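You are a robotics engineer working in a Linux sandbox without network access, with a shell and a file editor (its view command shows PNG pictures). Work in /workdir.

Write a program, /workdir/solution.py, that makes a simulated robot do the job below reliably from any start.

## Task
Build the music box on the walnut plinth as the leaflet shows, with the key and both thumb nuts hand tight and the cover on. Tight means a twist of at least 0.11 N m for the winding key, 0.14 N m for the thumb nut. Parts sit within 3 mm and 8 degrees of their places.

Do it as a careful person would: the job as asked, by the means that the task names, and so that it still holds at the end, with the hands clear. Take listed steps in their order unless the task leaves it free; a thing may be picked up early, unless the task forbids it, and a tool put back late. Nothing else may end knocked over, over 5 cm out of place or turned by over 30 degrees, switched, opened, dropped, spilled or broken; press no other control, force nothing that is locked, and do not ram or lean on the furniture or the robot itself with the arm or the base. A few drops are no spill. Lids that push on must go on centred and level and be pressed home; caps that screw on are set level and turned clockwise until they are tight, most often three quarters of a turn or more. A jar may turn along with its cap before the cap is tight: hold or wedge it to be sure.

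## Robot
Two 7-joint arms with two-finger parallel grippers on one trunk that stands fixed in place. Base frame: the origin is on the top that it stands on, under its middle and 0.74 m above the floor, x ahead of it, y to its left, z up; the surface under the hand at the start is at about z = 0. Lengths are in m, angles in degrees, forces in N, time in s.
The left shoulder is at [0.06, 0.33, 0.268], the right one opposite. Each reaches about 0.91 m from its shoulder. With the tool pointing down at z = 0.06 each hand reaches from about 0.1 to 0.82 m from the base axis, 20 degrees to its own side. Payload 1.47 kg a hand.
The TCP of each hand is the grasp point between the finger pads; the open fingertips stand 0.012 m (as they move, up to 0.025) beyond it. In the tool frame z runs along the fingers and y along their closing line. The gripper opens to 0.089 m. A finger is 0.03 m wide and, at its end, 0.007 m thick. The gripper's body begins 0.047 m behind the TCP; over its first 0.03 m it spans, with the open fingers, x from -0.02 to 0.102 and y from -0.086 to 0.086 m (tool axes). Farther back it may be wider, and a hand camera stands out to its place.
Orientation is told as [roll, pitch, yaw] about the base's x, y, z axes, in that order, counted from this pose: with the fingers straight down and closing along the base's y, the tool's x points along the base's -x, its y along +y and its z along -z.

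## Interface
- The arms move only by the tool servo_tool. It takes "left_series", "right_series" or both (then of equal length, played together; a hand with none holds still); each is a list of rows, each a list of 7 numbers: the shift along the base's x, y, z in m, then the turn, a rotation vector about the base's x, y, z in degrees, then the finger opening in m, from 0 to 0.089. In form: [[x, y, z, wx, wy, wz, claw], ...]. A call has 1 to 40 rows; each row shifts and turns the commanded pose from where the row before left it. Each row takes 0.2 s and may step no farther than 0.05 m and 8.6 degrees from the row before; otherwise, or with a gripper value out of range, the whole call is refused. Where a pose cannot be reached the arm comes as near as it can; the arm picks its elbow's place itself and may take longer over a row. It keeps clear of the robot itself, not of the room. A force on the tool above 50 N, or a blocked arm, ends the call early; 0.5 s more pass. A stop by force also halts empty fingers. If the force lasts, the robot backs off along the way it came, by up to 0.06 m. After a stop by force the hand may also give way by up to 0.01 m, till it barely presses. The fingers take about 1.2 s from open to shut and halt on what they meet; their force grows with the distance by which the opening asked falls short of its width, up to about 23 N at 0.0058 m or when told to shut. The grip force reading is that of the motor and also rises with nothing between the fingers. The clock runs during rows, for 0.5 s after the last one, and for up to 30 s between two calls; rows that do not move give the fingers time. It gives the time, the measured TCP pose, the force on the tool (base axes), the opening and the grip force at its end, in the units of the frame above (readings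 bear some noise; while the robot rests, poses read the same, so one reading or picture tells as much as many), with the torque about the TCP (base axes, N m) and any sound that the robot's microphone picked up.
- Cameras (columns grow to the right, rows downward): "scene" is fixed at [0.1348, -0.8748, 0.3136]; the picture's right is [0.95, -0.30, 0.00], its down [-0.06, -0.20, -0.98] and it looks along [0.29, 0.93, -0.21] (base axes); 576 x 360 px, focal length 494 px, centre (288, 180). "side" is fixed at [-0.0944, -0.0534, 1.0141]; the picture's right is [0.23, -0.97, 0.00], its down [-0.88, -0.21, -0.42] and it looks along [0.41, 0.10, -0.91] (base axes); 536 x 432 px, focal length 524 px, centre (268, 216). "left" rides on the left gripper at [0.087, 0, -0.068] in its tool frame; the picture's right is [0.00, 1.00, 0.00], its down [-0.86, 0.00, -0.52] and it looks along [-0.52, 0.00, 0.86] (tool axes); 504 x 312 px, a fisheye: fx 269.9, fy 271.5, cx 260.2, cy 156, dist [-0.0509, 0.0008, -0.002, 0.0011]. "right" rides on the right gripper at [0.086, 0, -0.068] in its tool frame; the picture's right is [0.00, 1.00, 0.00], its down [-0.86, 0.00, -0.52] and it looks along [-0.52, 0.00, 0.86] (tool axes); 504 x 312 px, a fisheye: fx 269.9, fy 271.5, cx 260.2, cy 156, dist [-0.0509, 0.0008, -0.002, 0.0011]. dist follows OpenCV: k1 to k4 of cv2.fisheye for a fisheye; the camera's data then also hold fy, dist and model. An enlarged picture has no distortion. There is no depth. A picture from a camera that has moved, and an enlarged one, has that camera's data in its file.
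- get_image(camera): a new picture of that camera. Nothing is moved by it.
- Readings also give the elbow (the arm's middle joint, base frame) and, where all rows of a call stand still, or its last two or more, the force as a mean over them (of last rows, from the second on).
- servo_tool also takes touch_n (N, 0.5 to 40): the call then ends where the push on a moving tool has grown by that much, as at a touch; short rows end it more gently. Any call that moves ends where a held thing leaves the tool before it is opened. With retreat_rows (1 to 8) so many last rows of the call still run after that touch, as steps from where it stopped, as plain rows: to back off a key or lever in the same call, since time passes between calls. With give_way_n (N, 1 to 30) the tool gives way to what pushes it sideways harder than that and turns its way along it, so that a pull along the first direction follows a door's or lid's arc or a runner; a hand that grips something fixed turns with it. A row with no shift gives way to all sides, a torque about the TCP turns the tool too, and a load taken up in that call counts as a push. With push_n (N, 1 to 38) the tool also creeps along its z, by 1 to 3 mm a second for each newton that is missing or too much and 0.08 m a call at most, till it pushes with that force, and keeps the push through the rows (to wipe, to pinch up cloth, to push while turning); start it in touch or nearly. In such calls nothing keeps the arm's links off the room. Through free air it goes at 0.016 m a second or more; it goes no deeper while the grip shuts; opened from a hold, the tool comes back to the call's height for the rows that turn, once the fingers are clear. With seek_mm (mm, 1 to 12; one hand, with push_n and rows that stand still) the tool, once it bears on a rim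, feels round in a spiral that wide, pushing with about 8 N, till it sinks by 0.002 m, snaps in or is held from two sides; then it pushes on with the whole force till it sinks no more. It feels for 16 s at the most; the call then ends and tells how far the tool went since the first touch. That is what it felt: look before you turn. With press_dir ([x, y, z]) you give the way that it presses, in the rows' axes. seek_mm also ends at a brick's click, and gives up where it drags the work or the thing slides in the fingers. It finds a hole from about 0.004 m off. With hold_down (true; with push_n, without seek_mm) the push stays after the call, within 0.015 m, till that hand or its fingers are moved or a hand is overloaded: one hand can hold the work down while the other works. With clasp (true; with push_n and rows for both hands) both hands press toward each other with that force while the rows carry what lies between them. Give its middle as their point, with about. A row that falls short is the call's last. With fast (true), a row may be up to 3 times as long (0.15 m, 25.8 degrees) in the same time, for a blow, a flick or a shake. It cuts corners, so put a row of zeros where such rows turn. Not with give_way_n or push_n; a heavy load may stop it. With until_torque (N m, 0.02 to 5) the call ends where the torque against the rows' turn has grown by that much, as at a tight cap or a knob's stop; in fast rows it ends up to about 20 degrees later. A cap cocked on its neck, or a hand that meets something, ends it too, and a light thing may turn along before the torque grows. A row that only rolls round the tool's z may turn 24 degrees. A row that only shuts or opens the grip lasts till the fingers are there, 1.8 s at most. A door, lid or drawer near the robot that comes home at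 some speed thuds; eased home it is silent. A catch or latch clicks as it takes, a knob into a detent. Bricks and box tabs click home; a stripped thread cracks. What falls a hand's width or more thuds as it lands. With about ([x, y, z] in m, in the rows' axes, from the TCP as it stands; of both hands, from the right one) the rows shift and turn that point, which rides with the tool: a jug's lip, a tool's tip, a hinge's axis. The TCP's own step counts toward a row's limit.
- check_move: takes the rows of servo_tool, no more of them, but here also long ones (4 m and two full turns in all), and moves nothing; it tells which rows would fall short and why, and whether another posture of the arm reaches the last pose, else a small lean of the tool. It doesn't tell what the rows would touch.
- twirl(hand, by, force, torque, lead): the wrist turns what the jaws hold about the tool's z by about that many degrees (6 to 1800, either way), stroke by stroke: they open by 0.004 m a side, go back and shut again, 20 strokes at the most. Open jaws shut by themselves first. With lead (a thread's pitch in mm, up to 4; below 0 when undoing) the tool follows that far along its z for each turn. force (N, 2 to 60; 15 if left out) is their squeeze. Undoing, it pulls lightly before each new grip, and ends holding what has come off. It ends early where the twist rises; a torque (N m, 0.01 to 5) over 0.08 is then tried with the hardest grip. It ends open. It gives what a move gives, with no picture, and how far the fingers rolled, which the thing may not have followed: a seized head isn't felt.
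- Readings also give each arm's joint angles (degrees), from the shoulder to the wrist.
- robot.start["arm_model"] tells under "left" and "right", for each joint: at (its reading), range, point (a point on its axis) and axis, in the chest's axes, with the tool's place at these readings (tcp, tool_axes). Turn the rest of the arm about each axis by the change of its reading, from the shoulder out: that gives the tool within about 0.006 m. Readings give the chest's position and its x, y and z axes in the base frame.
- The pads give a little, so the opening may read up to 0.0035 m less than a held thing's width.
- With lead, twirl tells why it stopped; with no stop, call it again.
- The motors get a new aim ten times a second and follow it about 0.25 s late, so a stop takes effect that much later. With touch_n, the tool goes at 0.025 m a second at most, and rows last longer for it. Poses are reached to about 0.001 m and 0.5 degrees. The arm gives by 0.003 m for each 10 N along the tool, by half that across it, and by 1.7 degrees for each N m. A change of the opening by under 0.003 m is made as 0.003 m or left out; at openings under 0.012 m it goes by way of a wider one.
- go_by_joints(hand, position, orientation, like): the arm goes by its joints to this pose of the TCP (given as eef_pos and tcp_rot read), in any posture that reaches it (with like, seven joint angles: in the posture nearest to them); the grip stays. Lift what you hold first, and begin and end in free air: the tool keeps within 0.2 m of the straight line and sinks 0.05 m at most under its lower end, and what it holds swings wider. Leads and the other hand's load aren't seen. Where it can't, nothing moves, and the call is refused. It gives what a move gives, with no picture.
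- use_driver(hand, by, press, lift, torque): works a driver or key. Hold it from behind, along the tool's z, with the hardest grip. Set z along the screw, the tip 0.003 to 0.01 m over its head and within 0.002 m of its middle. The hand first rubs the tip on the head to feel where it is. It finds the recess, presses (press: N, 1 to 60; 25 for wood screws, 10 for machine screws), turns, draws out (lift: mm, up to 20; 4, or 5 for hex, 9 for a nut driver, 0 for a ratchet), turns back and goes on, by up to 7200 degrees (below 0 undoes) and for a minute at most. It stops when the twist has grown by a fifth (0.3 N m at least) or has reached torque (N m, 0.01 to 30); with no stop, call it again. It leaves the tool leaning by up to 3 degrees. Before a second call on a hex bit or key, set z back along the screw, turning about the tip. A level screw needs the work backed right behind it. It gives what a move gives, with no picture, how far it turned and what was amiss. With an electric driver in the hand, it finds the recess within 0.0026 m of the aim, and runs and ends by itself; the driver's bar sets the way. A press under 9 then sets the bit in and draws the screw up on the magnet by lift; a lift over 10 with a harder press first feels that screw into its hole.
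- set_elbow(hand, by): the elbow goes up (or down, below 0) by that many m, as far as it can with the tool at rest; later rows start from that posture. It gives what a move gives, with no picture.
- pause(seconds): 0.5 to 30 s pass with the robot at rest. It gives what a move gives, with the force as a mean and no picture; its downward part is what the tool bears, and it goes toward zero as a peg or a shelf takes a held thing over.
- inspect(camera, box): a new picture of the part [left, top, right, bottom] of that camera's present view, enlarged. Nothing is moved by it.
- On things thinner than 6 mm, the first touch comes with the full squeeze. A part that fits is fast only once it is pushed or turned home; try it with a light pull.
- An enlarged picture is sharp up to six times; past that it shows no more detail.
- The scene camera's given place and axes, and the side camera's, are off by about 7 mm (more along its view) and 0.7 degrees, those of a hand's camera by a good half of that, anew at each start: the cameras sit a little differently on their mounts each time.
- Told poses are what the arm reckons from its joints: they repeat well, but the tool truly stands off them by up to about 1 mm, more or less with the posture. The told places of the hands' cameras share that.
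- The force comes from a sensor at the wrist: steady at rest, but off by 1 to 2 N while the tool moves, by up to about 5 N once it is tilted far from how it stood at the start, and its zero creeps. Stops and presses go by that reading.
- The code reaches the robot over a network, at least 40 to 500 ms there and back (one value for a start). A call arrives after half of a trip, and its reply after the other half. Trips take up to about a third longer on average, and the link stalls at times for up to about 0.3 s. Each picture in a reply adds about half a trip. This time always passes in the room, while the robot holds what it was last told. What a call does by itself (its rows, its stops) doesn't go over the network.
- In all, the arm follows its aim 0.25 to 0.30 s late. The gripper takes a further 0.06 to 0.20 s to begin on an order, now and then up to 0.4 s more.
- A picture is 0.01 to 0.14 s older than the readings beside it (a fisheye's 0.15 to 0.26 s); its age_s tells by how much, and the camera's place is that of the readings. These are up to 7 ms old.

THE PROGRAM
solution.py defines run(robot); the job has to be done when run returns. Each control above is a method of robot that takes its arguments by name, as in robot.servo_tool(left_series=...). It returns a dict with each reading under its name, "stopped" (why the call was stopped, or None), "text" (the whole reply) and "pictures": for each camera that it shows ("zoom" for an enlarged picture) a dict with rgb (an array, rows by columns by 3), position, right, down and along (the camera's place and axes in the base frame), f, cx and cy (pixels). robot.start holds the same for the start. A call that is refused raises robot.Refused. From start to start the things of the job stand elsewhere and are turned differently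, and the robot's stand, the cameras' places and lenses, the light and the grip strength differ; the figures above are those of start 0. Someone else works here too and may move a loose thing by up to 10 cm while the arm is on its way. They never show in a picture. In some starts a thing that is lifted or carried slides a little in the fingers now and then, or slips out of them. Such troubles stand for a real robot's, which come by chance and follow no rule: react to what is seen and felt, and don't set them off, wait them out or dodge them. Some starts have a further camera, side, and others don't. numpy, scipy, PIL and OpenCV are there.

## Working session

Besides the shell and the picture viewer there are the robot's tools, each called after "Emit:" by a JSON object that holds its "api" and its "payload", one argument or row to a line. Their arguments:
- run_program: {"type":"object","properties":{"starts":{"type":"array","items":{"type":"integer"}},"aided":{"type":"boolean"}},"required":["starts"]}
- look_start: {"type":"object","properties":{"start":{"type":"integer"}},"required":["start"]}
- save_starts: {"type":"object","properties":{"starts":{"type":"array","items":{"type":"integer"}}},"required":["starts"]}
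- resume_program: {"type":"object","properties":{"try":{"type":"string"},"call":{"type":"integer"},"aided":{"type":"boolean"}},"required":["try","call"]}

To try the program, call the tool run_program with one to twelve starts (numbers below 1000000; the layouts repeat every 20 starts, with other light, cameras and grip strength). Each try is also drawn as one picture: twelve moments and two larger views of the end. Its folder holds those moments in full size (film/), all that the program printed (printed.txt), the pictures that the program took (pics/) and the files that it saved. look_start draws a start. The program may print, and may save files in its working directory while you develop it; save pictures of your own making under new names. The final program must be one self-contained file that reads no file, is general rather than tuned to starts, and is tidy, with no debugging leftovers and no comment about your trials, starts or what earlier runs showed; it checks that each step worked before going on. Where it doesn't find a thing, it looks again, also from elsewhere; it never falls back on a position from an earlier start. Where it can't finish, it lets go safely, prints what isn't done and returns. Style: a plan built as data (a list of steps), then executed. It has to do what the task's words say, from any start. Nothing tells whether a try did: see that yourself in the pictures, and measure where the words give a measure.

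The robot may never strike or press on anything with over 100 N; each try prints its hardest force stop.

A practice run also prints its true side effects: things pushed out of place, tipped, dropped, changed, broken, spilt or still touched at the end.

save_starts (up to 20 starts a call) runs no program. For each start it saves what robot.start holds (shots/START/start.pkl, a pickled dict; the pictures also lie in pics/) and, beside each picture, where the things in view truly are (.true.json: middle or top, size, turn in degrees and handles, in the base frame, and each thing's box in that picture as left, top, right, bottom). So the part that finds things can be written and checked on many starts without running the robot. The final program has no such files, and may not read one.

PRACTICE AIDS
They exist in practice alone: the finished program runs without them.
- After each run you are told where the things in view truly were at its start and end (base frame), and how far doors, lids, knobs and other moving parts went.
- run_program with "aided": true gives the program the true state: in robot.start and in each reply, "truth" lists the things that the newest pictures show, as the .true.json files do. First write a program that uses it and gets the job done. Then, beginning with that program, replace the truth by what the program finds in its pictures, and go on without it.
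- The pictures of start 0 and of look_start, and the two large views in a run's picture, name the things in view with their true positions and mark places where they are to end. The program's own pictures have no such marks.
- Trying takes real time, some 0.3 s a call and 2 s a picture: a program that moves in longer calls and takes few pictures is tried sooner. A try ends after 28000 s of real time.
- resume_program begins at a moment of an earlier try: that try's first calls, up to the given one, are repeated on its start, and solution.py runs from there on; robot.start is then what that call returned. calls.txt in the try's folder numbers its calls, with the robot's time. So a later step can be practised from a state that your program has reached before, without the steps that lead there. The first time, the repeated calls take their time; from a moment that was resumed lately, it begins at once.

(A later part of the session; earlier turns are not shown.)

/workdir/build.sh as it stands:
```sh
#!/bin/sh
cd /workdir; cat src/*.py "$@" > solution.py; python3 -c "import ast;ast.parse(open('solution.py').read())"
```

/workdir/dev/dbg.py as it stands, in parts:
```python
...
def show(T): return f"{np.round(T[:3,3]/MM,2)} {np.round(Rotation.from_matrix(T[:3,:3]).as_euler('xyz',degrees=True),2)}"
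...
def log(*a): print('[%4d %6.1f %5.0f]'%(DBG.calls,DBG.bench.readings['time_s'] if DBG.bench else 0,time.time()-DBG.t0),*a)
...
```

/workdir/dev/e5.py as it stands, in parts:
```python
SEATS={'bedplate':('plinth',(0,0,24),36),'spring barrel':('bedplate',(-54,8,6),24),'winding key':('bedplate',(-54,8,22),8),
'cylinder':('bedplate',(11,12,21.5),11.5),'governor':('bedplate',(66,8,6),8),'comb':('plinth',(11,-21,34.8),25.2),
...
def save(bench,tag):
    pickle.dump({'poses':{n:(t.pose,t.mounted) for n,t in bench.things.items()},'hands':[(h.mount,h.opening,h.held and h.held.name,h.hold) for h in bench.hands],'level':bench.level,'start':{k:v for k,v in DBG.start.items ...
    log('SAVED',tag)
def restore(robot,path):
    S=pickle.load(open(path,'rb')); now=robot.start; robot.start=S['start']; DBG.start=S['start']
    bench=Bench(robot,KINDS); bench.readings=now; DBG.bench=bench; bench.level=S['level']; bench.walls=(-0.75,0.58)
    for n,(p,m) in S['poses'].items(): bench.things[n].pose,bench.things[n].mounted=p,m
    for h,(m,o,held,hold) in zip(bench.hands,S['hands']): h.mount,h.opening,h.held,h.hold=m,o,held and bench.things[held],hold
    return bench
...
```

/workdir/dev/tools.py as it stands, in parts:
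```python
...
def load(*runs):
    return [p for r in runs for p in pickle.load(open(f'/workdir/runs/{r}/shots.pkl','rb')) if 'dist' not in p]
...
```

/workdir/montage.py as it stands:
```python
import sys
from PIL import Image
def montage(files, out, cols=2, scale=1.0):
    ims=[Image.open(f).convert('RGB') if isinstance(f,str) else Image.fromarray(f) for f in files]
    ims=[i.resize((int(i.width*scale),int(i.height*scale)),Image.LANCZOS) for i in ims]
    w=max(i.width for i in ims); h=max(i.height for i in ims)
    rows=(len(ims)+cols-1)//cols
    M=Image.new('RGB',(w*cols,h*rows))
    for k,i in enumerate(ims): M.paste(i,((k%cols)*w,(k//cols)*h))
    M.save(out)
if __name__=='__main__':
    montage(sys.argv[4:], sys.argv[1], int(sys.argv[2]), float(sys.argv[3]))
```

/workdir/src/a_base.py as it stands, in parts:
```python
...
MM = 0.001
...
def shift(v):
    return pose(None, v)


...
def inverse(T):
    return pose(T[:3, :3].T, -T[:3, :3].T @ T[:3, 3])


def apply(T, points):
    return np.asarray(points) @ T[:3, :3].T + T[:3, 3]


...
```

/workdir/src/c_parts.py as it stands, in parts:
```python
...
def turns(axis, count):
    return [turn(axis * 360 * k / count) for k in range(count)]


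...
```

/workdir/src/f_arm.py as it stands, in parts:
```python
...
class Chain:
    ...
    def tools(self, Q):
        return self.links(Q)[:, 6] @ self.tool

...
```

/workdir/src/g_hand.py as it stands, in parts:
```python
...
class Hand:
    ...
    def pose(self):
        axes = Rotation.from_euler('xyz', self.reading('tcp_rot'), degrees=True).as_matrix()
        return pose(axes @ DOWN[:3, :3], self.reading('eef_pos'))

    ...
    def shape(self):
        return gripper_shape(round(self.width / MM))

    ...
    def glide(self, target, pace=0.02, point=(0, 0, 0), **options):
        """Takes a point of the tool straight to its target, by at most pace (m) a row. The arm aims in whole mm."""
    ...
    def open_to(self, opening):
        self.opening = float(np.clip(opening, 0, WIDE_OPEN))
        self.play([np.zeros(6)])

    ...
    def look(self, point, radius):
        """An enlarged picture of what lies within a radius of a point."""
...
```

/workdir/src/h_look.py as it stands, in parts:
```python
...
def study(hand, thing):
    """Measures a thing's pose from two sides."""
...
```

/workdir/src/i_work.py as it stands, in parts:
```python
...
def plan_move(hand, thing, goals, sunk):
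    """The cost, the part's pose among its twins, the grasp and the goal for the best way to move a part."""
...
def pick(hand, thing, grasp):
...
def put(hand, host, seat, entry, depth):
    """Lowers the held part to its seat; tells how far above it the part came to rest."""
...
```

```bash
cd /workdir/runs/012_start15 && cut -c1-200 printed.txt | sed 's/stopped in row/STOP/' | head -100
```

```text
[   1    2.1     2] go_by r    -> [232.6 -58.4 159.9] [-0.1, -14.9, 29.9] F [0.0, -0.2, 0.2] Tz 0.03 w 88.8 q [  62  -34   -1  163  -13   39 -139] room 125 
[   3    3.5     3] FIT 1 plinth [296.77 -20.97   7.9 ] [  0.11   0.06 -90.24] moved [-3.3 -1.   7.2] [ 0.06 -0.11 -0.24] score 0.75
[   4    6.5     5] go_by r    -> [305.4 -28.2 181.4] [-0.1, 19.9, -60.4] F [-0.3, -0.6, 0.3] Tz -0.01 w 88.8 q [ 42 -15   0 143  26  51 -94] room 166 
[   6    7.8     7] FIT 2 plinth [300.88 -20.9    8.24] [  0.23  -0.05 -90.15] moved [ 0.76 -0.87  7.54] [-0.05 -0.23 -0.15] score 0.59
[   7   12.3     9] go_by r    -> [377.3 -19.8 160.6] [-0.2, -15.0, 179.9] F [-0.2, -0.3, 0.0] Tz -0.01 w 88.8 q [ 35   8   4 117  10  66  35] room 113 
[   9   13.7    11] FIT 3 plinth [302.91 -20.18   6.79] [ -0.08  -0.43 -89.97] moved [2.95 0.06 6.09] [-0.43  0.08  0.03] score 0.63
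[  10   17.5    13] go_by r    -> [295.2 -11.1 181.7] [-0.2, 19.9, 120.0] F [0.1, -0.1, -0.3] Tz -0.01 w 88.8 q [ 49  -3  14 128 -18  67 131] room 140 
[  12   18.9    15] FIT 4 plinth [298.77 -18.4    8.24] [  0.02  -0.06 -90.2 ] moved [-1.24  1.64  7.54] [-0.06 -0.02 -0.2 ] score 0.65
[  12   18.9    15] mount [-0.33 -2.51  7.6 ] [ 0.13  0.   -0.3 ] [299.92 -19.65  -0.03] [  0.09  -0.06 -89.91]
[  13   21.7    16] go_by r    -> [ 299.7 -360.7  300.5] [0.3, -0.1, 20.0] F [-0.1, -0.4, -0.1] Tz 0.01 w 88.8 q [ -6 -48  -1 144   0  84 153] room 123 
[  14   24.2    18] go_by l    -> [232.7  19.1 159.1] [0.2, -14.9, -30.2] F [0.2, 0.1, -0.1] Tz -0.01 w 88.8 q [  64  -25    0  157  -14   36 -135] room 98 
[  16   25.6    20] FIT 5 plinth [300.6  -17.22   2.88] [  0.52   0.33 -89.88] moved [0.45 2.22 2.9 ] [ 0.39 -0.43  0.03] score 0.69
[  17   28.7    22] go_by l    -> [304.9 -11.  180.8] [-0.1, 19.9, 60.2] F [0.0, -0.1, 0.1] Tz -0.02 w 88.8 q [ 46 -10   0 138  26  48 -90] room 147 
[  19   30.1    23] FIT 6 plinth [297.95 -18.24   2.44] [ -0.21   0.04 -90.16] moved [-1.81  1.36  2.47] [ 0.09  0.3  -0.25] score 0.62
[  20   34.2    26] go_by l    -> [366.8 -58.2 159.7] [0.1, -14.9, 150.0] F [0.1, -0.3, 0.0] Tz -0.02 w 88.8 q [ 50  19   0 102   5  73  17] room 161 
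[  22   35.6    27] FIT 7 plinth [299.09 -22.94   2.17] [ -0.27  -0.3  -89.84] moved [-0.63 -3.16  2.2 ] [-0.24  0.36  0.07] score 0.59
[  23   39.7    30] go_by l    -> [294.5 -28.1 180.5] [0.0, 20.0, -119.8] F [0.1, 0.0, -0.2] Tz 0.01 w 88.8 q [ 64   4   0 120 -18  69 133] room 139 
[  25   41.1    31] FIT 8 plinth [302.21 -21.81   2.48] [  0.14  -0.17 -90.19] moved [ 2.27 -2.09  2.5 ] [-0.12 -0.05 -0.28] score 0.59
[  25   41.1    31] mount [-1.76 -0.09  1.85] [ 0.16 -0.19 -0.42] [300.06 -20.09   0.54] [  0.09  -0.02 -89.76]
[  26   44.3    33] go_by l    -> [356.3 248.8 162.8] [0.0, 0.0, -60.0] F [-0.2, 0.0, 0.2] Tz 0.0 w 88.8 q [ 16 -28  -1 154   0  53 136] room 97 
[  29   49.2    37] go_by l    -> [401.9 236.2 162.4] [-0.2, 0.0, -149.9] F [0.2, 0.2, 0.1] Tz 0.0 w 88.8 q [ 15 -17   0 146   0  51  46] room 113 
[  31   50.6    38] FIT 9 bedplate [372.96 219.68  17.5 ] [  0.37   0.   -89.74] moved [-0.14 -0.32 -0.2 ] [ 0.01 -0.37  0.26] score 0.65
[  31   50.6    38] study True
[  31   50.6    39] plan 1.1692380564341063 [ 2.   0.  22.1] [180.   0. 180.] [300.02 -20.08  24.54] [  0.09  -0.02 -89.76]
[  32   53.3    40] servo l 1 [0. 0. 0. 0. 0. 0.]  -> [401.7 236.3 162.3] [-0.2, 0.0, -149.8] F [0.1, 0.2, 0.1] Tz -0.01 w 68.0 q [ 15 -17   0 146   0  51  46] room 113 
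[  33   55.8    41] go_by l    -> [372.6 217.2  79.6] [0.3, 0.0, -89.7] F [0.0, 0.1, 0.1] Tz 0.0 w 68.0 q [ 17 -10   3 156   1  34 110] room 126 
[  34   57.5    42] servo l 4 [  0.   0. -15.   0.   0.   0.] {'touch_n': 6} -> [372.9 217.2  64.5] [0.3, 0.0, -89.8] F [0.0, 0.3, -0.2] Tz 0.0 w 68.0 q [ 17  -8   3 157   0  30 110] room 131 
[  36   58.8    44] FIT 10 bedplate [372.23 219.59  17.72] [  0.15  -0.4  -89.7 ] moved [-0.67  0.01  0.22] [-0.41  0.21  0.04] score 0.62
[  37   61.5    45] servo l 6 [ -1.   1. -21.   0.   0.   0.] {'touch_n': 6} -> [371.9 218.4  43.7] [0.3, 0.0, -89.8] F [0.2, 0.0, 0.2] Tz 0.0 w 68.0 q [ 17  -4   3 158   0  26 110] room 114 
[  39   62.8    47] FIT 11 bedplate [372.24 219.44  17.7 ] [  0.28  -0.1  -89.73] moved [-0.02 -0.23 -0.02] [ 0.3  -0.12 -0.03] score 0.55
[  40   64.5    47] servo l 1 [ 0. -1.  0.  0.  0.  0.]  -> [371.7 217.3  43.6] [0.3, 0.0, -89.8] F [-0.1, 0.2, -0.1] Tz 0.0 w 68.0 q [ 17  -4   3 158   0  26 110] room 114 
[  41   66.4    48] servo l 5 [ 0.  0. -4.  0.  0.  0.] {'touch_n': 4.0} -> [372.1 217.2  39.3] [0.3, 0.0, -89.8] F [0.2, 0.2, 0.1] Tz 0.0 w 68.0 q [ 17  -2   3 158   0  25 110] room 109 
[  42   68.6    51] servo l 1 [0. 0. 0. 0. 0. 0.]  -> [371.2 217.4  39.5] [0.4, 0.0, -89.8] F [-1.4, 0.5, 3.0] Tz -0.05 w 58.0 q [ 17  -3   3 158   0  25 110] room 110 
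[  43   70.8    54] servo l 6 [ 0.  0. 20.  0.  0.  0.]  -> [371.7 217.8  59.5] [0.4, 0.0, -89.8] F [0.2, 0.2, -3.9] Tz 0.0 w 58.0 q [ 17  -7   3 157   0  29 110] room 132 
[  45   72.1    56] FIT 12 bedplate [371.04 219.72  37.61] [ -0.36  -0.14 -89.68] moved [-1.53 -0.11 -0.09] [-0.04  0.64  0.05] score 0.51
[  45   72.1    56] hold [ 1.93 -0.8  21.89] [179.24   0.14 179.88] planned [ 2.   0.  22.1] [180.   0. 180.]
[  46   74.0    58] servo l 2 [0. 0. 8. 0. 0. 0.]  -> [371.5 217.6  67.6] [0.4, 0.0, -89.8] F [0.1, 0.3, -3.9] Tz -0.01 w 58.0 q [ 17  -8   3 157   1  31 110] room 129 
[  47   76.0    60] go_by l    -> [299.8 -22.1 102.6] [0.9, 0.2, -90.1] F [-0.1, -0.1, -3.8] Tz 0.0 w 58.0 q [ 44   3  12 136  -2  40 148] room 161 
[  48   77.7    62] servo l 4 [ 1.  0. -8.  0.  0.  0.] {'touch_n': 6} -> [301.5 -22.1  94.5] [0.9, 0.2, -90.0] F [0.1, 0.2, -3.5] Tz 0.0 w 58.0 q [ 44   4  12 137  -3  39 148] room 152 
[  52   80.9    67] FIT 13 bedplate [300.96 -19.57  72.15] [  0.57   0.07 -89.77] moved [-0.2   0.43 -0.16] [ 0.01 -0.43  0.21] score 0.54
[  52   80.9    67] FIT 14 plinth [299.33 -20.03   0.57] [  0.09  -0.01 -89.67] moved [-0.73  0.06  0.03] [0.01 0.01 0.09] score 0.70
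[  53   83.3    69] servo l 4 [-1.    0.   -8.   -0.08  0.48  0.1 ] {'touch_n': 6} -> [300.4 -22.   85.9] [0.3, 0.3, -89.6] F [0.1, 0.0, -3.9] Tz 0.01 w 58.0 q [ 44   5  12 137  -2  38 148] room 143 
[  57   86.5    74] FIT 15 bedplate [299.7  -19.75  64.06] [  0.08   0.15 -89.31] moved [ 0.06 -0.2   0.1 ] [-0.02 -0.01 -0.04] score 0.56
[  57   86.5    75] FIT 16 plinth [299.23 -20.24   0.62] [  0.09   0.   -89.69] moved [-0.1  -0.22  0.06] [ 0.01  0.   -0.02] score 0.66
[  58   88.2    76] servo l 1 [-1.  0. -1.  0.  0.  0.]  -> [299.6 -22.   85.6] [0.4, 0.2, -89.6] F [0.1, 0.2, -3.5] Tz 0.0 w 58.0 q [ 44   5  12 137  -2  38 148] room 143 
[  59   89.3    77] servo l 1 [ 0.  0. -1.  0.  0.  0.]  -> [299.3 -21.7  84. ] [0.3, 0.3, -89.6] F [0.0, 0.1, -3.5] Tz 0.0 w 58.0 q [ 44   5  12 137  -3  38 148] room 142 
[  60   92.2    81] servo l 10 [ 1. -1. -4.  0.  0.  0.] {'touch_n': 4.0} -> [300.1 -22.5  80.6] [0.3, 0.3, -89.6] F [-0.3, 0.1, -3.8] Tz -0.01 w 58.0 q [ 44   6  12 137  -3  37 148] room 139 
[  61  100.6    91] servo l 37 [  0.   0. -36.   0.   0.   0.] {'touch_n': 4.0} -> [300.4 -23.   46.8] [0.4, 0.2, -89.6] F [0.0, -0.1, -2.9] Tz -0.02 w 58.0 q [ 44  11  12 138  -5  31 150] room 104 st
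[  61  100.6    91] put 0.23528988475080004
[  62  101.9    92] servo l 1 [0. 0. 0. 0. 0. 0.]  -> [300.5 -23.2  46.9] [0.4, 0.1, -89.6] F [-0.3, 0.0, 0.1] Tz 0.01 w 68.0 q [ 44  11  12 138  -5  31 150] room 104 
[  63  104.4    94] servo l 8 [ 0.  0. 50.  0.  0.  0.]  -> [300.  -23.7  96.3] [0.4, 0.2, -89.6] F [0.2, 0.0, 0.1] Tz 0.0 w 68.0 q [ 43   4  12 136  -2  40 148] room 154 
[  65  105.7    95] FIT 17 bedplate [299.49 -20.66  24.9 ] [  0.18   0.13 -89.34] moved [-0.24  0.1   0.05] [ 0.09 -0.1  -0.03] score 0.66
[  65  105.7    95] rel [ 0.55  0.5  24.24] [-0.    0.04  0.38]
[  65  105.7    95] SAVED bed
[  66  108.5    97] go_by l    -> [301.3 231.9 145.7] [0.1, 0.0, -90.2] F [0.1, -0.3, -0.2] Tz 0.0 w 68.0 q [ 22 -38   0 164   0  54 112] room 73 
[  69  112.6   100] go_by l    -> [301.3 209.1 108.9] [0.0, 0.3, -90.2] F [0.2, -0.2, 0.4] Tz 0.0 w 67.5 q [ 26 -30   1 166   0  44 116] room 86 
[  72  117.5   104] go_by l    -> [311.2 199.  108.6] [-0.2, 0.1, -180.0] F [-0.2, 0.0, 0.3] Tz 0.0 w 68.0 q [ 27 -26   0 163   0  43  28] room 91 
[  74  118.9   105] FIT 18 barrel [300.78 198.99   8.64] [  0.39  -0.79 -12.38] moved [-0.34 -0.04 -0.06] [ 0.2  -0.86  0.62] score 0.58
[  74  118.9   105] study True
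[  74  118.9   108] plan 0.42449797450604165 [ 0.   0.  28.6] [180.   0. 180.] [306.85  33.41  31.05] [-0.18 -0.13 90.66]
[  75  124.1   111] servo l 1 [0. 0. 0. 0. 0. 0.]  -> [311.3 199.1 108.6] [-0.2, 0.1, -179.9] F [0.1, 0.1, 0.2] Tz 0.0 w 42.8 q [ 27 -26   0 163   0  43  28] room 91 
[  76  126.6   112] go_by l    -> [300.4 198.7  77.1] [-0.7, 0.1, 107.7] F [0.0, 0.0, 0.1] Tz 0.0 w 42.8 q [ 29 -23   0 168  -1  35 -43] room 98 
[  77  128.3   113] servo l 4 [  0.   0. -15.   0.   0.   0.] {'touch_n': 6} -> [300.1 199.4  62.2] [-0.7, 0.1, 107.8] F [0.4, 0.0, 0.2] Tz 0.01 w 42.8 q [ 29 -20   0 168  -1  30 -43] room 98 
[  79  129.8   115] FIT 19 barrel [302.04 198.95   8.51] [ -0.56   0.01 107.62] moved [ 1.31 -0.03 -0.13] [-0.04  0.32 -0.  ] score 0.69
[  80  132.5   116] servo l 6 [  2.   0. -21.   0.   0.   0.] {'touch_n': 6} -> [302.3 199.2  41.1] [-0.7, 0.1, 107.8] F [0.1, -0.1, 0.2] Tz 0.0 w 42.8 q [ 29 -14   0 169  -1  24 -43] room 97 
[  82  133.9   118] FIT 20 barrel [301.82 199.44   8.69] [ -0.36  -0.09 107.62] moved [-0.19  0.49  0.18] [0.03 0.22 0.  ] score 0.72
[  83  135.6   118] servo l 1 [-1.  0.  0.  0.  0.  0.]  -> [301.  199.   41.3] [-0.7, 0.1, 107.8] F [0.0, -0.1, 0.4] Tz 0.0 w 42.8 q [ 29 -14   0 169  -1  24 -42] room 96 
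[  84  136.7   119] servo l 1 [1. 0. 0. 0. 0. 0.]  -> [302.4 199.   41.3] [-0.7, 0.1, 107.8] F [0.1, -0.4, 0.2] Tz 0.0 w 42.8 q [ 29 -14   0 169  -1  24 -43] room 97 
[  85  138.8   120] servo l 6 [-1.  0. -4.  0.  0.  0.] {'touch_n': 4.0} -> [301.5 199.1  37.5] [-0.7, 0.1, 107.8] F [0.2, 0.0, 0.1] Tz 0.0 w 42.8 q [ 29 -13   0 169  -1  23 -42] room 96 
[  86  140.9   122] servo l 1 [0. 0. 0. 0. 0. 0.]  -> [301.6 199.   37.6] [-0.8, 0.1, 107.8] F [0.6, 0.1, 0.4] Tz 0.0 w 32.8 q [ 28 -13   0 169  -1  23 -42] room 96 
[  87  143.0   124] servo l 6 [ 0.  0. 20.  0.  0.  0.]  -> [301.3 198.9  57.5] [-0.8, 0.1, 107.8] F [0.2, 0.1, -0.4] Tz 0.0 w 32.8 q [ 29 -18   0 168  -1  29 -43] room 99 
[  89  144.4   126] FIT 21 barrel [301.94 199.81  28.02] [  0.52  -0.5  107.66] moved [ 0.68  0.36 -0.17] [0.15 0.86 0.04] score 0.59
[  89  144.4   126] hold [-0.6  -0.59 29.08] [-178.78    0.6  -179.85] planned [ 0.   0.  28.6] [180.   0. 180.]
[  90  146.3   127] servo l 2 [ 0.  0. 17.  0.  0.  0.]  -> [301.  198.8  74.6] [-0.8, 0.1, 107.8] F [0.2, -0.1, -0.4] Tz 0.0 w 32.8 q [ 29 -22   0 168  -1  34 -43] room 100 
[  91  147.8   129] go_by l    -> [304.8  32.  104.5] [-1.3, 0.5, 90.8] F [0.1, -0.1, -0.4] Tz 0.0 w 32.8 q [ 50  -5   1 146  -1  38 -38] room 162 
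[  92  149.5   130] servo l 4 [ 1.  1. -8.  0.  0.  0.] {'touch_n': 6} -> [306.5  34.1  95.5] [-1.3, 0.5, 90.8] F [0.2, 0.0, -0.3] Tz 0.0 w 32.8 q [ 50  -4   1 146  -1  37 -38] room 153 
[  96  152.8   135] FIT 22 barrel [307.65  33.95  66.49] [-0.44  0.2  90.64] moved [-0.15 -0.37 -0.04] [-0.3  -0.36 -0.02] score 0.59
[  96  152.8   135] FIT 23 bedplate [301.27 -20.62  24.94] [  0.18   0.13 -89.33] moved [1.79 0.04 0.04] [-0.    0.    0.02] score 0.65
[  97  155.0   137] servo l 3 [ 1. -1. -7.  0.  0.  0.] {'touch_n': 6} -> [307.4  32.7  89. ] [-1.3, 0.5, 90.8] F [-0.1, -0.1, -0.2] Tz 0.0 w 32.8 q [ 50  -3   1 146  -1  35 -38] room 147 
[ 101  158.3   141] FIT 24 barrel [308.72  32.72  60.21] [-0.4   0.28 90.62] moved [0.08 0.09 0.31] [-0.08  0.04 -0.02] score 0.59
[ 101  158.3   141] FIT 25 bedplate [301.41 -20.67  24.95] [  0.17   0.13 -89.31] moved [ 0.14 -0.05  0.01] [-0.    0.01  0.02] score 0.66
[ 102  160.2   143] servo l 2 [ 0.  1. -3.  0.  0.  0.]  -> [307.6  33.7  85.5] [-1.3, 0.5, 90.9] F [-0.2, -0.2, -0.2] Tz 0.01 w 32.8 q [ 50  -2   1 146  -1  35 -38] room 143 
[ 103  163.4   146] servo l 12 [ 0. -1. -5.  0.  0.  0.] {'touch_n': 4.0} -> [307.6  32.9  80.3] [-1.3, 0.4, 90.9] F [0.2, 1.4, -0.3] Tz 0.01 w 32.8 q [ 50  -1   1 146  -1  34 -38] room 138 
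[ 104  166.0   150] servo l 23 [  0.   0. -22.   0.   0.   0.] {'touch_n': 4.0} -> [307.6  33.   74.7] [-1.3, 0.5, 90.8] F [0.1, -0.1, -0.5] Tz 0.01 w 32.8 q [ 50   0   1 147  -1  33 -38] room 132 sto
[ 104  166.0   150] put 14.807731797790172
[ 105  167.5   151] servo l 1 [0. 0. 0. 0. 0. 0.]  -> [307.6  33.   74.6] [-1.3, 0.5, 90.8] F [0.1, 0.0, 0.0] Tz 0.01 w 42.8 q [ 50   0   1 147  -1  33 -38] room 132 
[ 106  170.0   153] servo l 8 [ 0.  0. 50.  0.  0.  0.]  -> [306.9  32.7 124.2] [-1.3, 0.5, 90.8] F [0.1, 0.0, 0.1] Tz 0.0 w 42.8 q [ 49  -7   1 144  -1  42 -38] room 162 
[ 108  171.3   154] FIT 26 barrel [309.26  32.7   45.67] [-0.3   0.26 90.63] moved [ 0.45 -0.33 -0.24] [0.02 0.1  0.01] score 0.26
[ 108  171.3   154] rel [-53.65   8.13  20.81] [ -0.23   0.41 179.93]
[ 108  171.3   154] SAVED barrel
```

```bash
cd /workdir/runs/012_start15 && python3 ../../montage.py /tmp/m.png 3 1 fit019_barrel.jpg fit021_barrel.jpg fit022_barrel.jpg fit024_barrel.jpg fit025_bedplate.jpg fit026_barrel.jpg; ls
```

```text
calls.txt
film
film.png
fit001_plinth.jpg
fit002_plinth.jpg
fit003_plinth.jpg
fit004_plinth.jpg
fit005_plinth.jpg
fit006_plinth.jpg
fit007_plinth.jpg
fit008_plinth.jpg
fit009_bedplate.jpg
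fit010_bedplate.jpg
fit011_bedplate.jpg
fit012_bedplate.jpg
fit013_bedplate.jpg
fit014_plinth.jpg
fit015_bedplate.jpg
fit016_plinth.jpg
fit017_bedplate.jpg
fit018_barrel.jpg
fit019_barrel.jpg
fit020_barrel.jpg
fit021_barrel.jpg
fit022_barrel.jpg
fit023_bedplate.jpg
fit024_barrel.jpg
fit025_bedplate.jpg
fit026_barrel.jpg
pics
printed.txt
solution.py
state_barrel.pkl
state_bed.pkl
```

View /tmp/m.png

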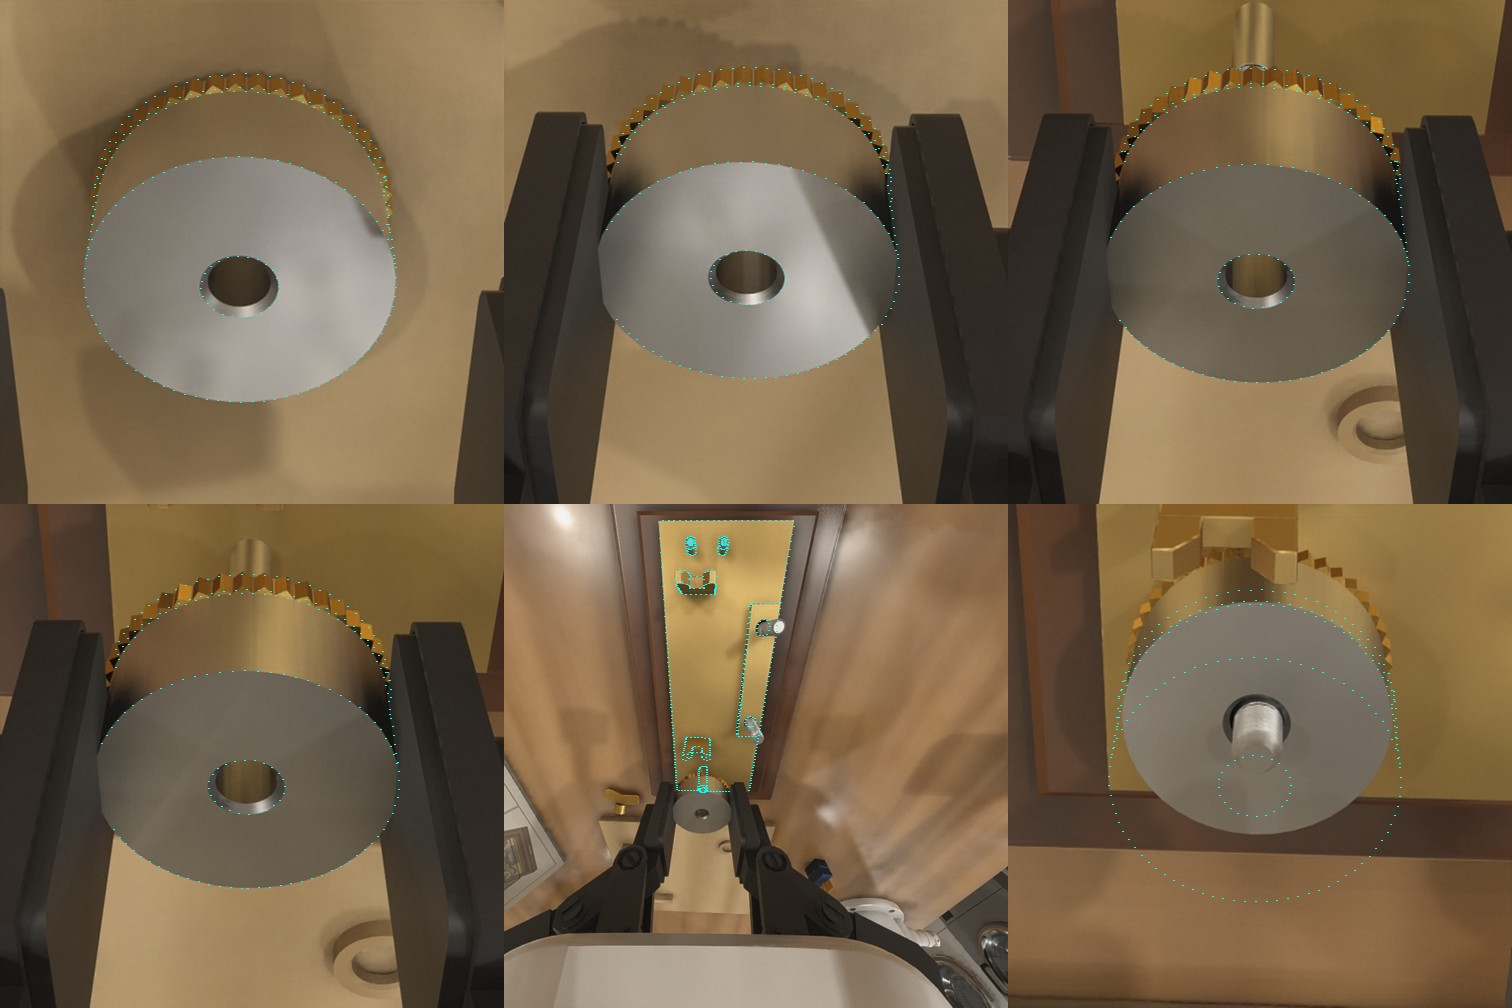

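```bash
cd /workdir && tail -3 runs/012_start15/calls.txt | cut -c1-200; cat > dev/r2.py <<'EOF'
def snap(H,point,radius,name):
    v=H.look(point,radius); Image.fromarray(v.rgb).save(f'snap_{name}.jpg',quality=90); return v
def tr(bench,*names):
    for x in bench.robot.get_image(camera='scene').get('truth',[]):
        if any(n in x['name'] for n in names): log('TRUTH',{k:v for k,v in x.items() if k not in('box',)})
def run(robot):
    bench=restore(robot,'/workdir/runs/012_start15/state_barrel.pkl'); L,R=bench.hands; T=bench.things
    T['spring barrel'].pose=T['bedplate'].pose@shift(np.array((-54,8,6))*MM)
    t=T['winding key']; host=T['bedplate']
    log('study',study(L,t))
    G=grasps
    globals()['grasps']=lambda *a:[(c,g) for c,g in G(*a) if (t.pose@g.tool)[2,0]<0]
    goal=host.pose@shift(np.array((-54,8,28))*MM)
    cost,t.pose,g,goal=plan_move(L,t,[goal@w for w in turns(Z,24)],0.02)
    log('plan',cost,show(g.tool),show(goal))
    pick(L,t,g); log('hold',show(L.hold),'planned',show(inverse(g.tool)))
    save(bench,'keyheld')
    seat=inverse(host.pose)@goal@shift(Z*-0.006)
    log('put',put(L,host,seat,0.008,0.006)/MM)
    snap(L,apply(L.pose@L.hold,t.shape.middle),0.035,'on'); tr(bench,'key')
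    save(bench,'keyon')
    t.pose=L.pose@L.hold; L.open_to(g.opening); L.held=None
    snap(L,t.middle,0.035,'free'); tr(bench,'key')
    L.glide(shift(Z*0.04)@L.pose,8*MM)
    snap(L,t.middle,0.035,'free2'); tr(bench,'key')
    save(bench,'keyfree')
EOF
./build.sh dev/dbg.py dev/e5.py dev/r2.py
```

```text
107 170.0 s servo_tool
108 171.3 s pause
109 171.7 s inspect
```

Emit:
{"api": "resume_program", "payload": {
  "try": "012_start15",
  "call": 109,
  "aided": true
}}

```text
start 15: the program crashed; ended at 183 s after 6 calls; force stops 0; side effects: none; picture: runs/013_start15/film.png
truly, at the start (base frame, m): walnut plinth middle [0.3, -0.02, 0.03], turned -90.0 degrees; bedplate middle [0.373, 0.22, 0.032], turned -90.0 degrees; spring barrel middle [0.301, 0.199, 0.016], turned -13.0 degrees; pinned cylinder middle [0.322, -0.24, 0.024], turned -87.0 degrees; fan governor middle [0.163, 0.196, 0.017], turned -13.0 degrees; steel comb middle [0.329, -0.343, 0.021], turned -87.0 degrees; clear cover middle [0.409, -0.28, 0.047], turned -87.0 degrees; winding key middle [0.39, 0.093, 0.005], turned -15.0 degrees; thumb nut middle [0.353, -0.147, 0.009], turned 67.0 degrees; thumb nut middle [0.264, -0.329, 0.017], turned -87.0 degrees; movement board middle [0.325, 0.22, 0.009], turned -90.0 degrees; music box leaflet middle [0.59, 0.0, 0.133], turned -88.0 degrees; cover board middle [0.347, -0.284, 0.016], turned -87.0 degrees; pen pot middle [0.65, 0.48, 0.049], turned -70.0 degrees
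truly, at the end (base frame, m): walnut plinth middle [0.3, -0.02, 0.03], turned -90.0 degrees; bedplate middle [0.301, -0.021, 0.039], turned -90.0 degrees; spring barrel middle [0.309, 0.033, 0.038], turned -28.0 degrees; pinned cylinder middle [0.322, -0.24, 0.024], turned -87.0 degrees; fan governor middle [0.163, 0.196, 0.017], turned -13.0 degrees; steel comb middle [0.329, -0.343, 0.021], turned -87.0 degrees; clear cover middle [0.409, -0.28, 0.047], turned -87.0 degrees; winding key middle [0.39, 0.093, 0.005], turned -15.0 degrees; thumb nut middle [0.353, -0.147, 0.009], turned 67.0 degrees; thumb nut middle [0.264, -0.329, 0.017], turned -87.0 degrees; movement board middle [0.325, 0.22, 0.009], turned -90.0 degrees; music box leaflet middle [0.59, 0.0, 0.133], turned -88.0 degrees; cover board middle [0.347, -0.284, 0.016], turned -87.0 degrees
[   1  174.6   126] go_by l    -> [394.4  83.2  97.9] [0.0, -0.1, 119.8] F [0.1, -0.2, 0.4] Tz 0.0 w 42.8 q [ 41   2  -5 138   0  40 -24] room 162 
[   4  180.5   130] go_by l    -> [381.2  87.7  98.1] [-0.1, -0.1, 30.0] F [0.2, 0.0, 0.3] Tz 0.0 w 42.8 q [  39   -1   -2  142    0   39 -113] room 162 
[   6  181.9   131] FIT 1 key [393.08 103.13   9.94] [112.66  -2.37 -14.57] moved [ 0.58 -0.19  0.02] [ 6.8  -4.24  0.59] score 0.56
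[   6  181.9   131] study True
Traceback (most recent call last):
  File "solution.py", line 1178, in run
    cost,t.pose,g,goal=plan_move(L,t,[goal@w for w in turns(Z,24)],0.02)
                       ~~~~~~~~~^^^^^^^^^^^^^^^^^^^^^^^^^^^^^^^^^^^^^^^^
  File "solution.py", line 1019, in plan_move
    raise NoWay(f'the {hand.name} hand has no way to take the {thing.name}')
<run_path>.NoWay: the left hand has no way to take the winding key
```

View /workdir/runs/013_start15/fit001_key.jpg

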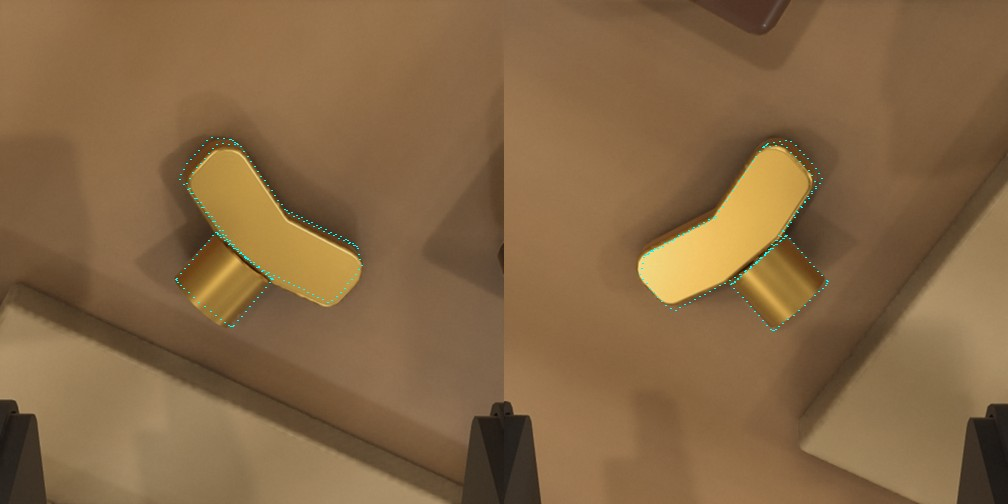

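```bash
cd /workdir && cat dev/tools.py | head -60; cat dev/b10.py; python3 - <<'EOF'
import pickle
for r in ('005','007','008'):
    S=pickle.load(open(f'/workdir/runs/{r}_start15/shots.pkl','rb'))
    print(r,type(S),len(S)); 
    print([ (k if isinstance(S,dict) else k[0]) for k in S][:200] if not isinstance(S,dict) else list(S)[:200])
EOF
```

```text
import pickle, sys, json, time, glob, os
for f in ('src/a_base.py','src/b_shape.py','src/c_parts.py','src/d_fit.py','dev/models0.py'): exec(open('/workdir/'+f).read())
sys.path.insert(0,'/workdir')
from montage import montage
np.set_printoptions(precision=3,suppress=True,linewidth=170)
def told(p):
    return pose(Rotation.from_matrix(np.column_stack([p['right'],p['down'],p['along']])).as_matrix(),p['position'])
def load(*runs):
    return [p for r in runs for p in pickle.load(open(f'/workdir/runs/{r}/shots.pkl','rb')) if 'dist' not in p]
def overlay(v,items,scale=1.0,crop=None):
    im=cv2.resize(v.rgb,None,fx=scale,fy=scale,interpolation=cv2.INTER_CUBIC)
    for sh,T in items:
        i=sh.visible(apply(inverse(T),v.eye)); P=apply(T,sh.points[i]); P=P[v.unblocked(P)]; uv=v.project(P)[0]
        for u in uv[v.inside(uv,0)]:
            x,y=np.round((u+0.5)*scale-0.5).astype(int); im[max(0,y-0):y+1,max(0,x-0):x+1]=(0,255,255)
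            if scale>=1.0: im[y:y+2,x:x+2]=(0,255,255)
    return im
def rectify(v,T,z,ext,res=6,axes=(0,1,2),grid=5):
    xs=np.arange(ext[0],ext[1],1/res); ys=np.arange(ext[3],ext[2],-1/res)
    G=np.stack([*np.meshgrid(xs,ys),np.full((len(ys),len(xs)),z)],-1)[...,list(axes)]*MM
    im=sample(v.rgb,v.project(apply(T,G))[0]); o=im.copy()
    for x in range(int(np.ceil(ext[0]/grid))*grid,int(ext[1]),grid):
        cv2.line(o,(int((x-ext[0])*res),0),(int((x-ext[0])*res),9999),(0,255,255),1)
        if x%(2*grid)==0: cv2.putText(im,str(x),(int((x-ext[0])*res)+1,10),0,0.35,(255,255,255)); cv2.putText(o,str(x),(int((x-ext[0])*res)+1,10),0,0.35,(255,255,255))
    for y in range(int(np.ceil(ext[2]/grid))*grid,int(ext[3]),grid):
        cv2.line(o,(0,int((ext[3]-y)*res)),(9999,int((ext[3]-y)*res)),(0,255,255),1)
        if y%(2*grid)==0: cv2.putText(im,str(y),(1,int((ext[3]-y)*res)),0,0.35,(255,255,255)); cv2.putText(o,str(y),(1,int((ext[3]-y)*res)),0,0.35,(255,255,255))
    return cv2.addWeighted(im,0.72,o,0.28,0)
def bundle(obs,poses,cams,dims,free,reaches,freecam=True,perview=0.0,verbose=True,fixpose=()):
    """obs: (shot, camera key, object key); object keys are (model, tag). Poses with tag 'tool' ride on the tool."""
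    views={id(p):View(p,np.eye(4)) for p,_,_ in obs}
    off=getattr(bundle,'off',{}); bundle.off=off
    for reach in np.array(reaches)*MM:
        cols={}; n=0
        def col(k,m,sp):
            nonlocal n
            if k not in cols: cols[k]=(n,m,np.broadcast_to(sp,m)); n+=m
            return cols[k][0]
        shapes={m:M[m](dims[m]) for m in {o[0] for _,_,o in obs}}; dS={}
        for m,sh in shapes.items():
            for k in free.get(m,()):
                d=dict(dims[m]); d[k]+=0.01; s2=M[m](d); a,b,*_=s2.edges(); e=sh.edge_of
                dS[m,k]=(a[e]+(b-a)[e]*sh.share[:,None]-sh.points)/0.01/MM
        blocks=[]
        for p,c,o in obs:
            v=views[id(p)]; key=(c,tuple(np.round(p['position'],3))); v.camera=twist(off.get(key,np.zeros(6)),p['position'])@told(p)@cams[c]
            sh=shapes[o[0]]; T=poses[o]; e=Edges(v,sh,T,reach,p.get('others',()),most=1500)
            if not len(e.index): continue
            Js=[(col(o,6,[1e-7]*6 if o in fixpose else [.01]*3+[.2]*3),e.jacobian(apply(T,sh.middle)))]
            Jc=-e.jacobian(v.eye)
            if freecam: Js.append((col(c,6,[.01]*3+[.02]*3),Jc@np.kron(np.eye(2),v.camera[:3,:3])))
            if perview: Js.append((col(key,6,[perview*MM]*3+[perview*1e-3]*3),Jc))
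            for k in free.get(o[0],()): Js.append((col((o[0],'dim',k),1,.002),((dS[o[0],k][e.index]@T[:3,:3].T)*e.gradient).sum(1)[:,None]))
            blocks.append((e,np.concatenate([np.arange(i,i+J.shape[1]) for i,J in Js]),np.hstack([J for _,J in Js])))
        pr=np.concatenate([sp for _,_,sp in cols.values()])**-2.0; x=np.zeros(n); x0=np.zeros(n)
        for k,(i,m,_) in cols.items():
            if k in off: x0[i:i+6]=off[k]
        for s in reach*np.array([.6,.5,.4,.3,.25,.2,.2]):
            H=np.diag(pr); g=-pr*x0; ss=0; sw=0
            for e,i,J in blocks:
__name__='__main__'
exec(open('/workdir/dev/tools.py').read())
S=load('005_start15','007_start15'); G=load('008_start15')
poses,cams,D=pickle.load(open('/tmp/b5.pkl','rb'))
def V(name,S=S):
    p=[p for p in S if p['name']==name][0]; return View(p,told(p)@cams[p['hand']])
def P(c,yaw): return shift(c)@turn([0,0,yaw])
MB=P([.325,.22,.0007],-90); CB=P([.3472,-.2836,.0007],-86.5)
ims=[]
for n,K,T in(('cover',COVER,P([.4092,-.2793,.0086],-86.5)),('comb',COMB,poses['comb',0]),('key',KEY,poses['key',0]),('barrel',BARREL,poses['barrel',0]),('gov',GOVERNOR,poses['gov',0]),('cyl',CYLINDER,poses['cyl',0]),('nut',NUT,poses['nut',0])):
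    vs=[V(p['name']) for p in S if p['name'].startswith(n)]
    t=time.time(); T=fit(K.shape,T,vs,(1.5,1,.7)); print(n,show(T),edge_score(K.shape,T,vs),time.time()-t,len(K.shape.points),len(K.shape.frame))
    for v in vs:
        T1=fit(K.shape,T,[v],(1.5,1,.7)); print('    ',show(inverse(T)@T1),'%.2f'%edge_score(K.shape,T1,[v]))
    if n in('cover','comb','key'): ims+=[overlay(v,[(K.shape,T)]) for v in vs[:2]]
ims.append(overlay(V('bed_l_180_-25'),[(MOVEMENT_BOARD.shape,MB)]))
ims.append(overlay(V('cover_r_0_0'),[(COVER_BOARD.shape,CB)]))
ims.append(overlay(V('comb_r_0_0'),[(COVER_BOARD.shape,CB)]))
ims.append(overlay(V('wide_r_0_25'),[(LEAFLET.shape,P([.59,0,0],-88)),(COVER_BOARD.shape,CB),(MOVEMENT_BOARD.shape,MB)]))
for n in('own_l_60','own_r_20'):
    p=[p for p in G if p['name']==n][0]; ims.append(overlay(V(n,G),[(gripper_shape(round(p['width']*1e3)),pose(p['tcp'][1],p['tcp'][0]))]))
montage(ims,'/tmp/m2.png',4,0.9)
005 <class 'list'> 22Traceback (most recent call last):
  File "<stdin>", line 5, in <module>
KeyError: 0
```

```bash
cd /workdir && sed -n 60,80p dev/tools.py; cat > /tmp/k.py <<'EOF'
exec(open('/workdir/dev/tools.py').read())
S=load('005_start15','007_start15')
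K=[p for p in S if p['name'].startswith('key')]
print([(p['name'],p['f']) for p in K])
ims=[]
for p in K:
    h,w=p['rgb'].shape[:2]; ims.append(p['rgb'])
montage(ims,'/tmp/m.png',3,1.0)
EOF
python3 /tmp/k.py; grep -n -A8 "def key" dev/models0.py
```

```text
            for e,i,J in blocks:
                t,w=e.match(J@x[i],s); ss+=w@(t-J@x[i])**2; sw+=w.sum(); w=w/EDGE_NOISE**2
                H[np.ix_(i,i)]+=J.T@(J*w[:,None]); g[i]+=J.T@(t*w)
            x=np.linalg.solve(H,g)
        for k,(i,m,_) in cols.items():
            if k in poses: poses[k]=twist(x[i:i+6],apply(poses[k],shapes[k[0]].middle))@poses[k]
            elif k in cams: cams[k]=cams[k]@twist(x[i:i+6],np.zeros(3))
            elif m==1: dims[k[0]][k[2]]+=x[i]/MM
            else: off[k]=off.get(k,np.zeros(6))+x[i:i+6]
        if verbose: print('reach',reach,'rms %.3f'%(np.sqrt(ss/sw)/MM),'inl %.2f'%(sw/sum(e.weights.sum() for e,_,_ in blocks)))
    for p,c,o in obs:
        key=(c,tuple(np.round(p['position'],3))); views[id(p)].camera=twist(off.get(key,np.zeros(6)),p['position'])@told(p)@cams[c]
    return views
def show(T): return f"{np.round(T[:3,3]/MM,2)} {np.round(Rotation.from_matrix(T[:3,:3]).as_euler('xyz',degrees=True),2)}"
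def fmt(d): return ', '.join(f'{k}={v:.2f}' for k,v in d.items())

_View=View
def VW(p,cam):
    v=_View(p,np.eye(4)); v.camera=cam; return v
[('key_l_0_25', 1401.5), ('key_l_0_-35', 1403.5), ('key_l_45_-35', 1401.5), ('key_l_90_-35', 1405.5), ('key_l_135_-10', 1405.5), ('key_l_180_-30', 1403.5), ('key_l_240_-30', 1403.5)]
```

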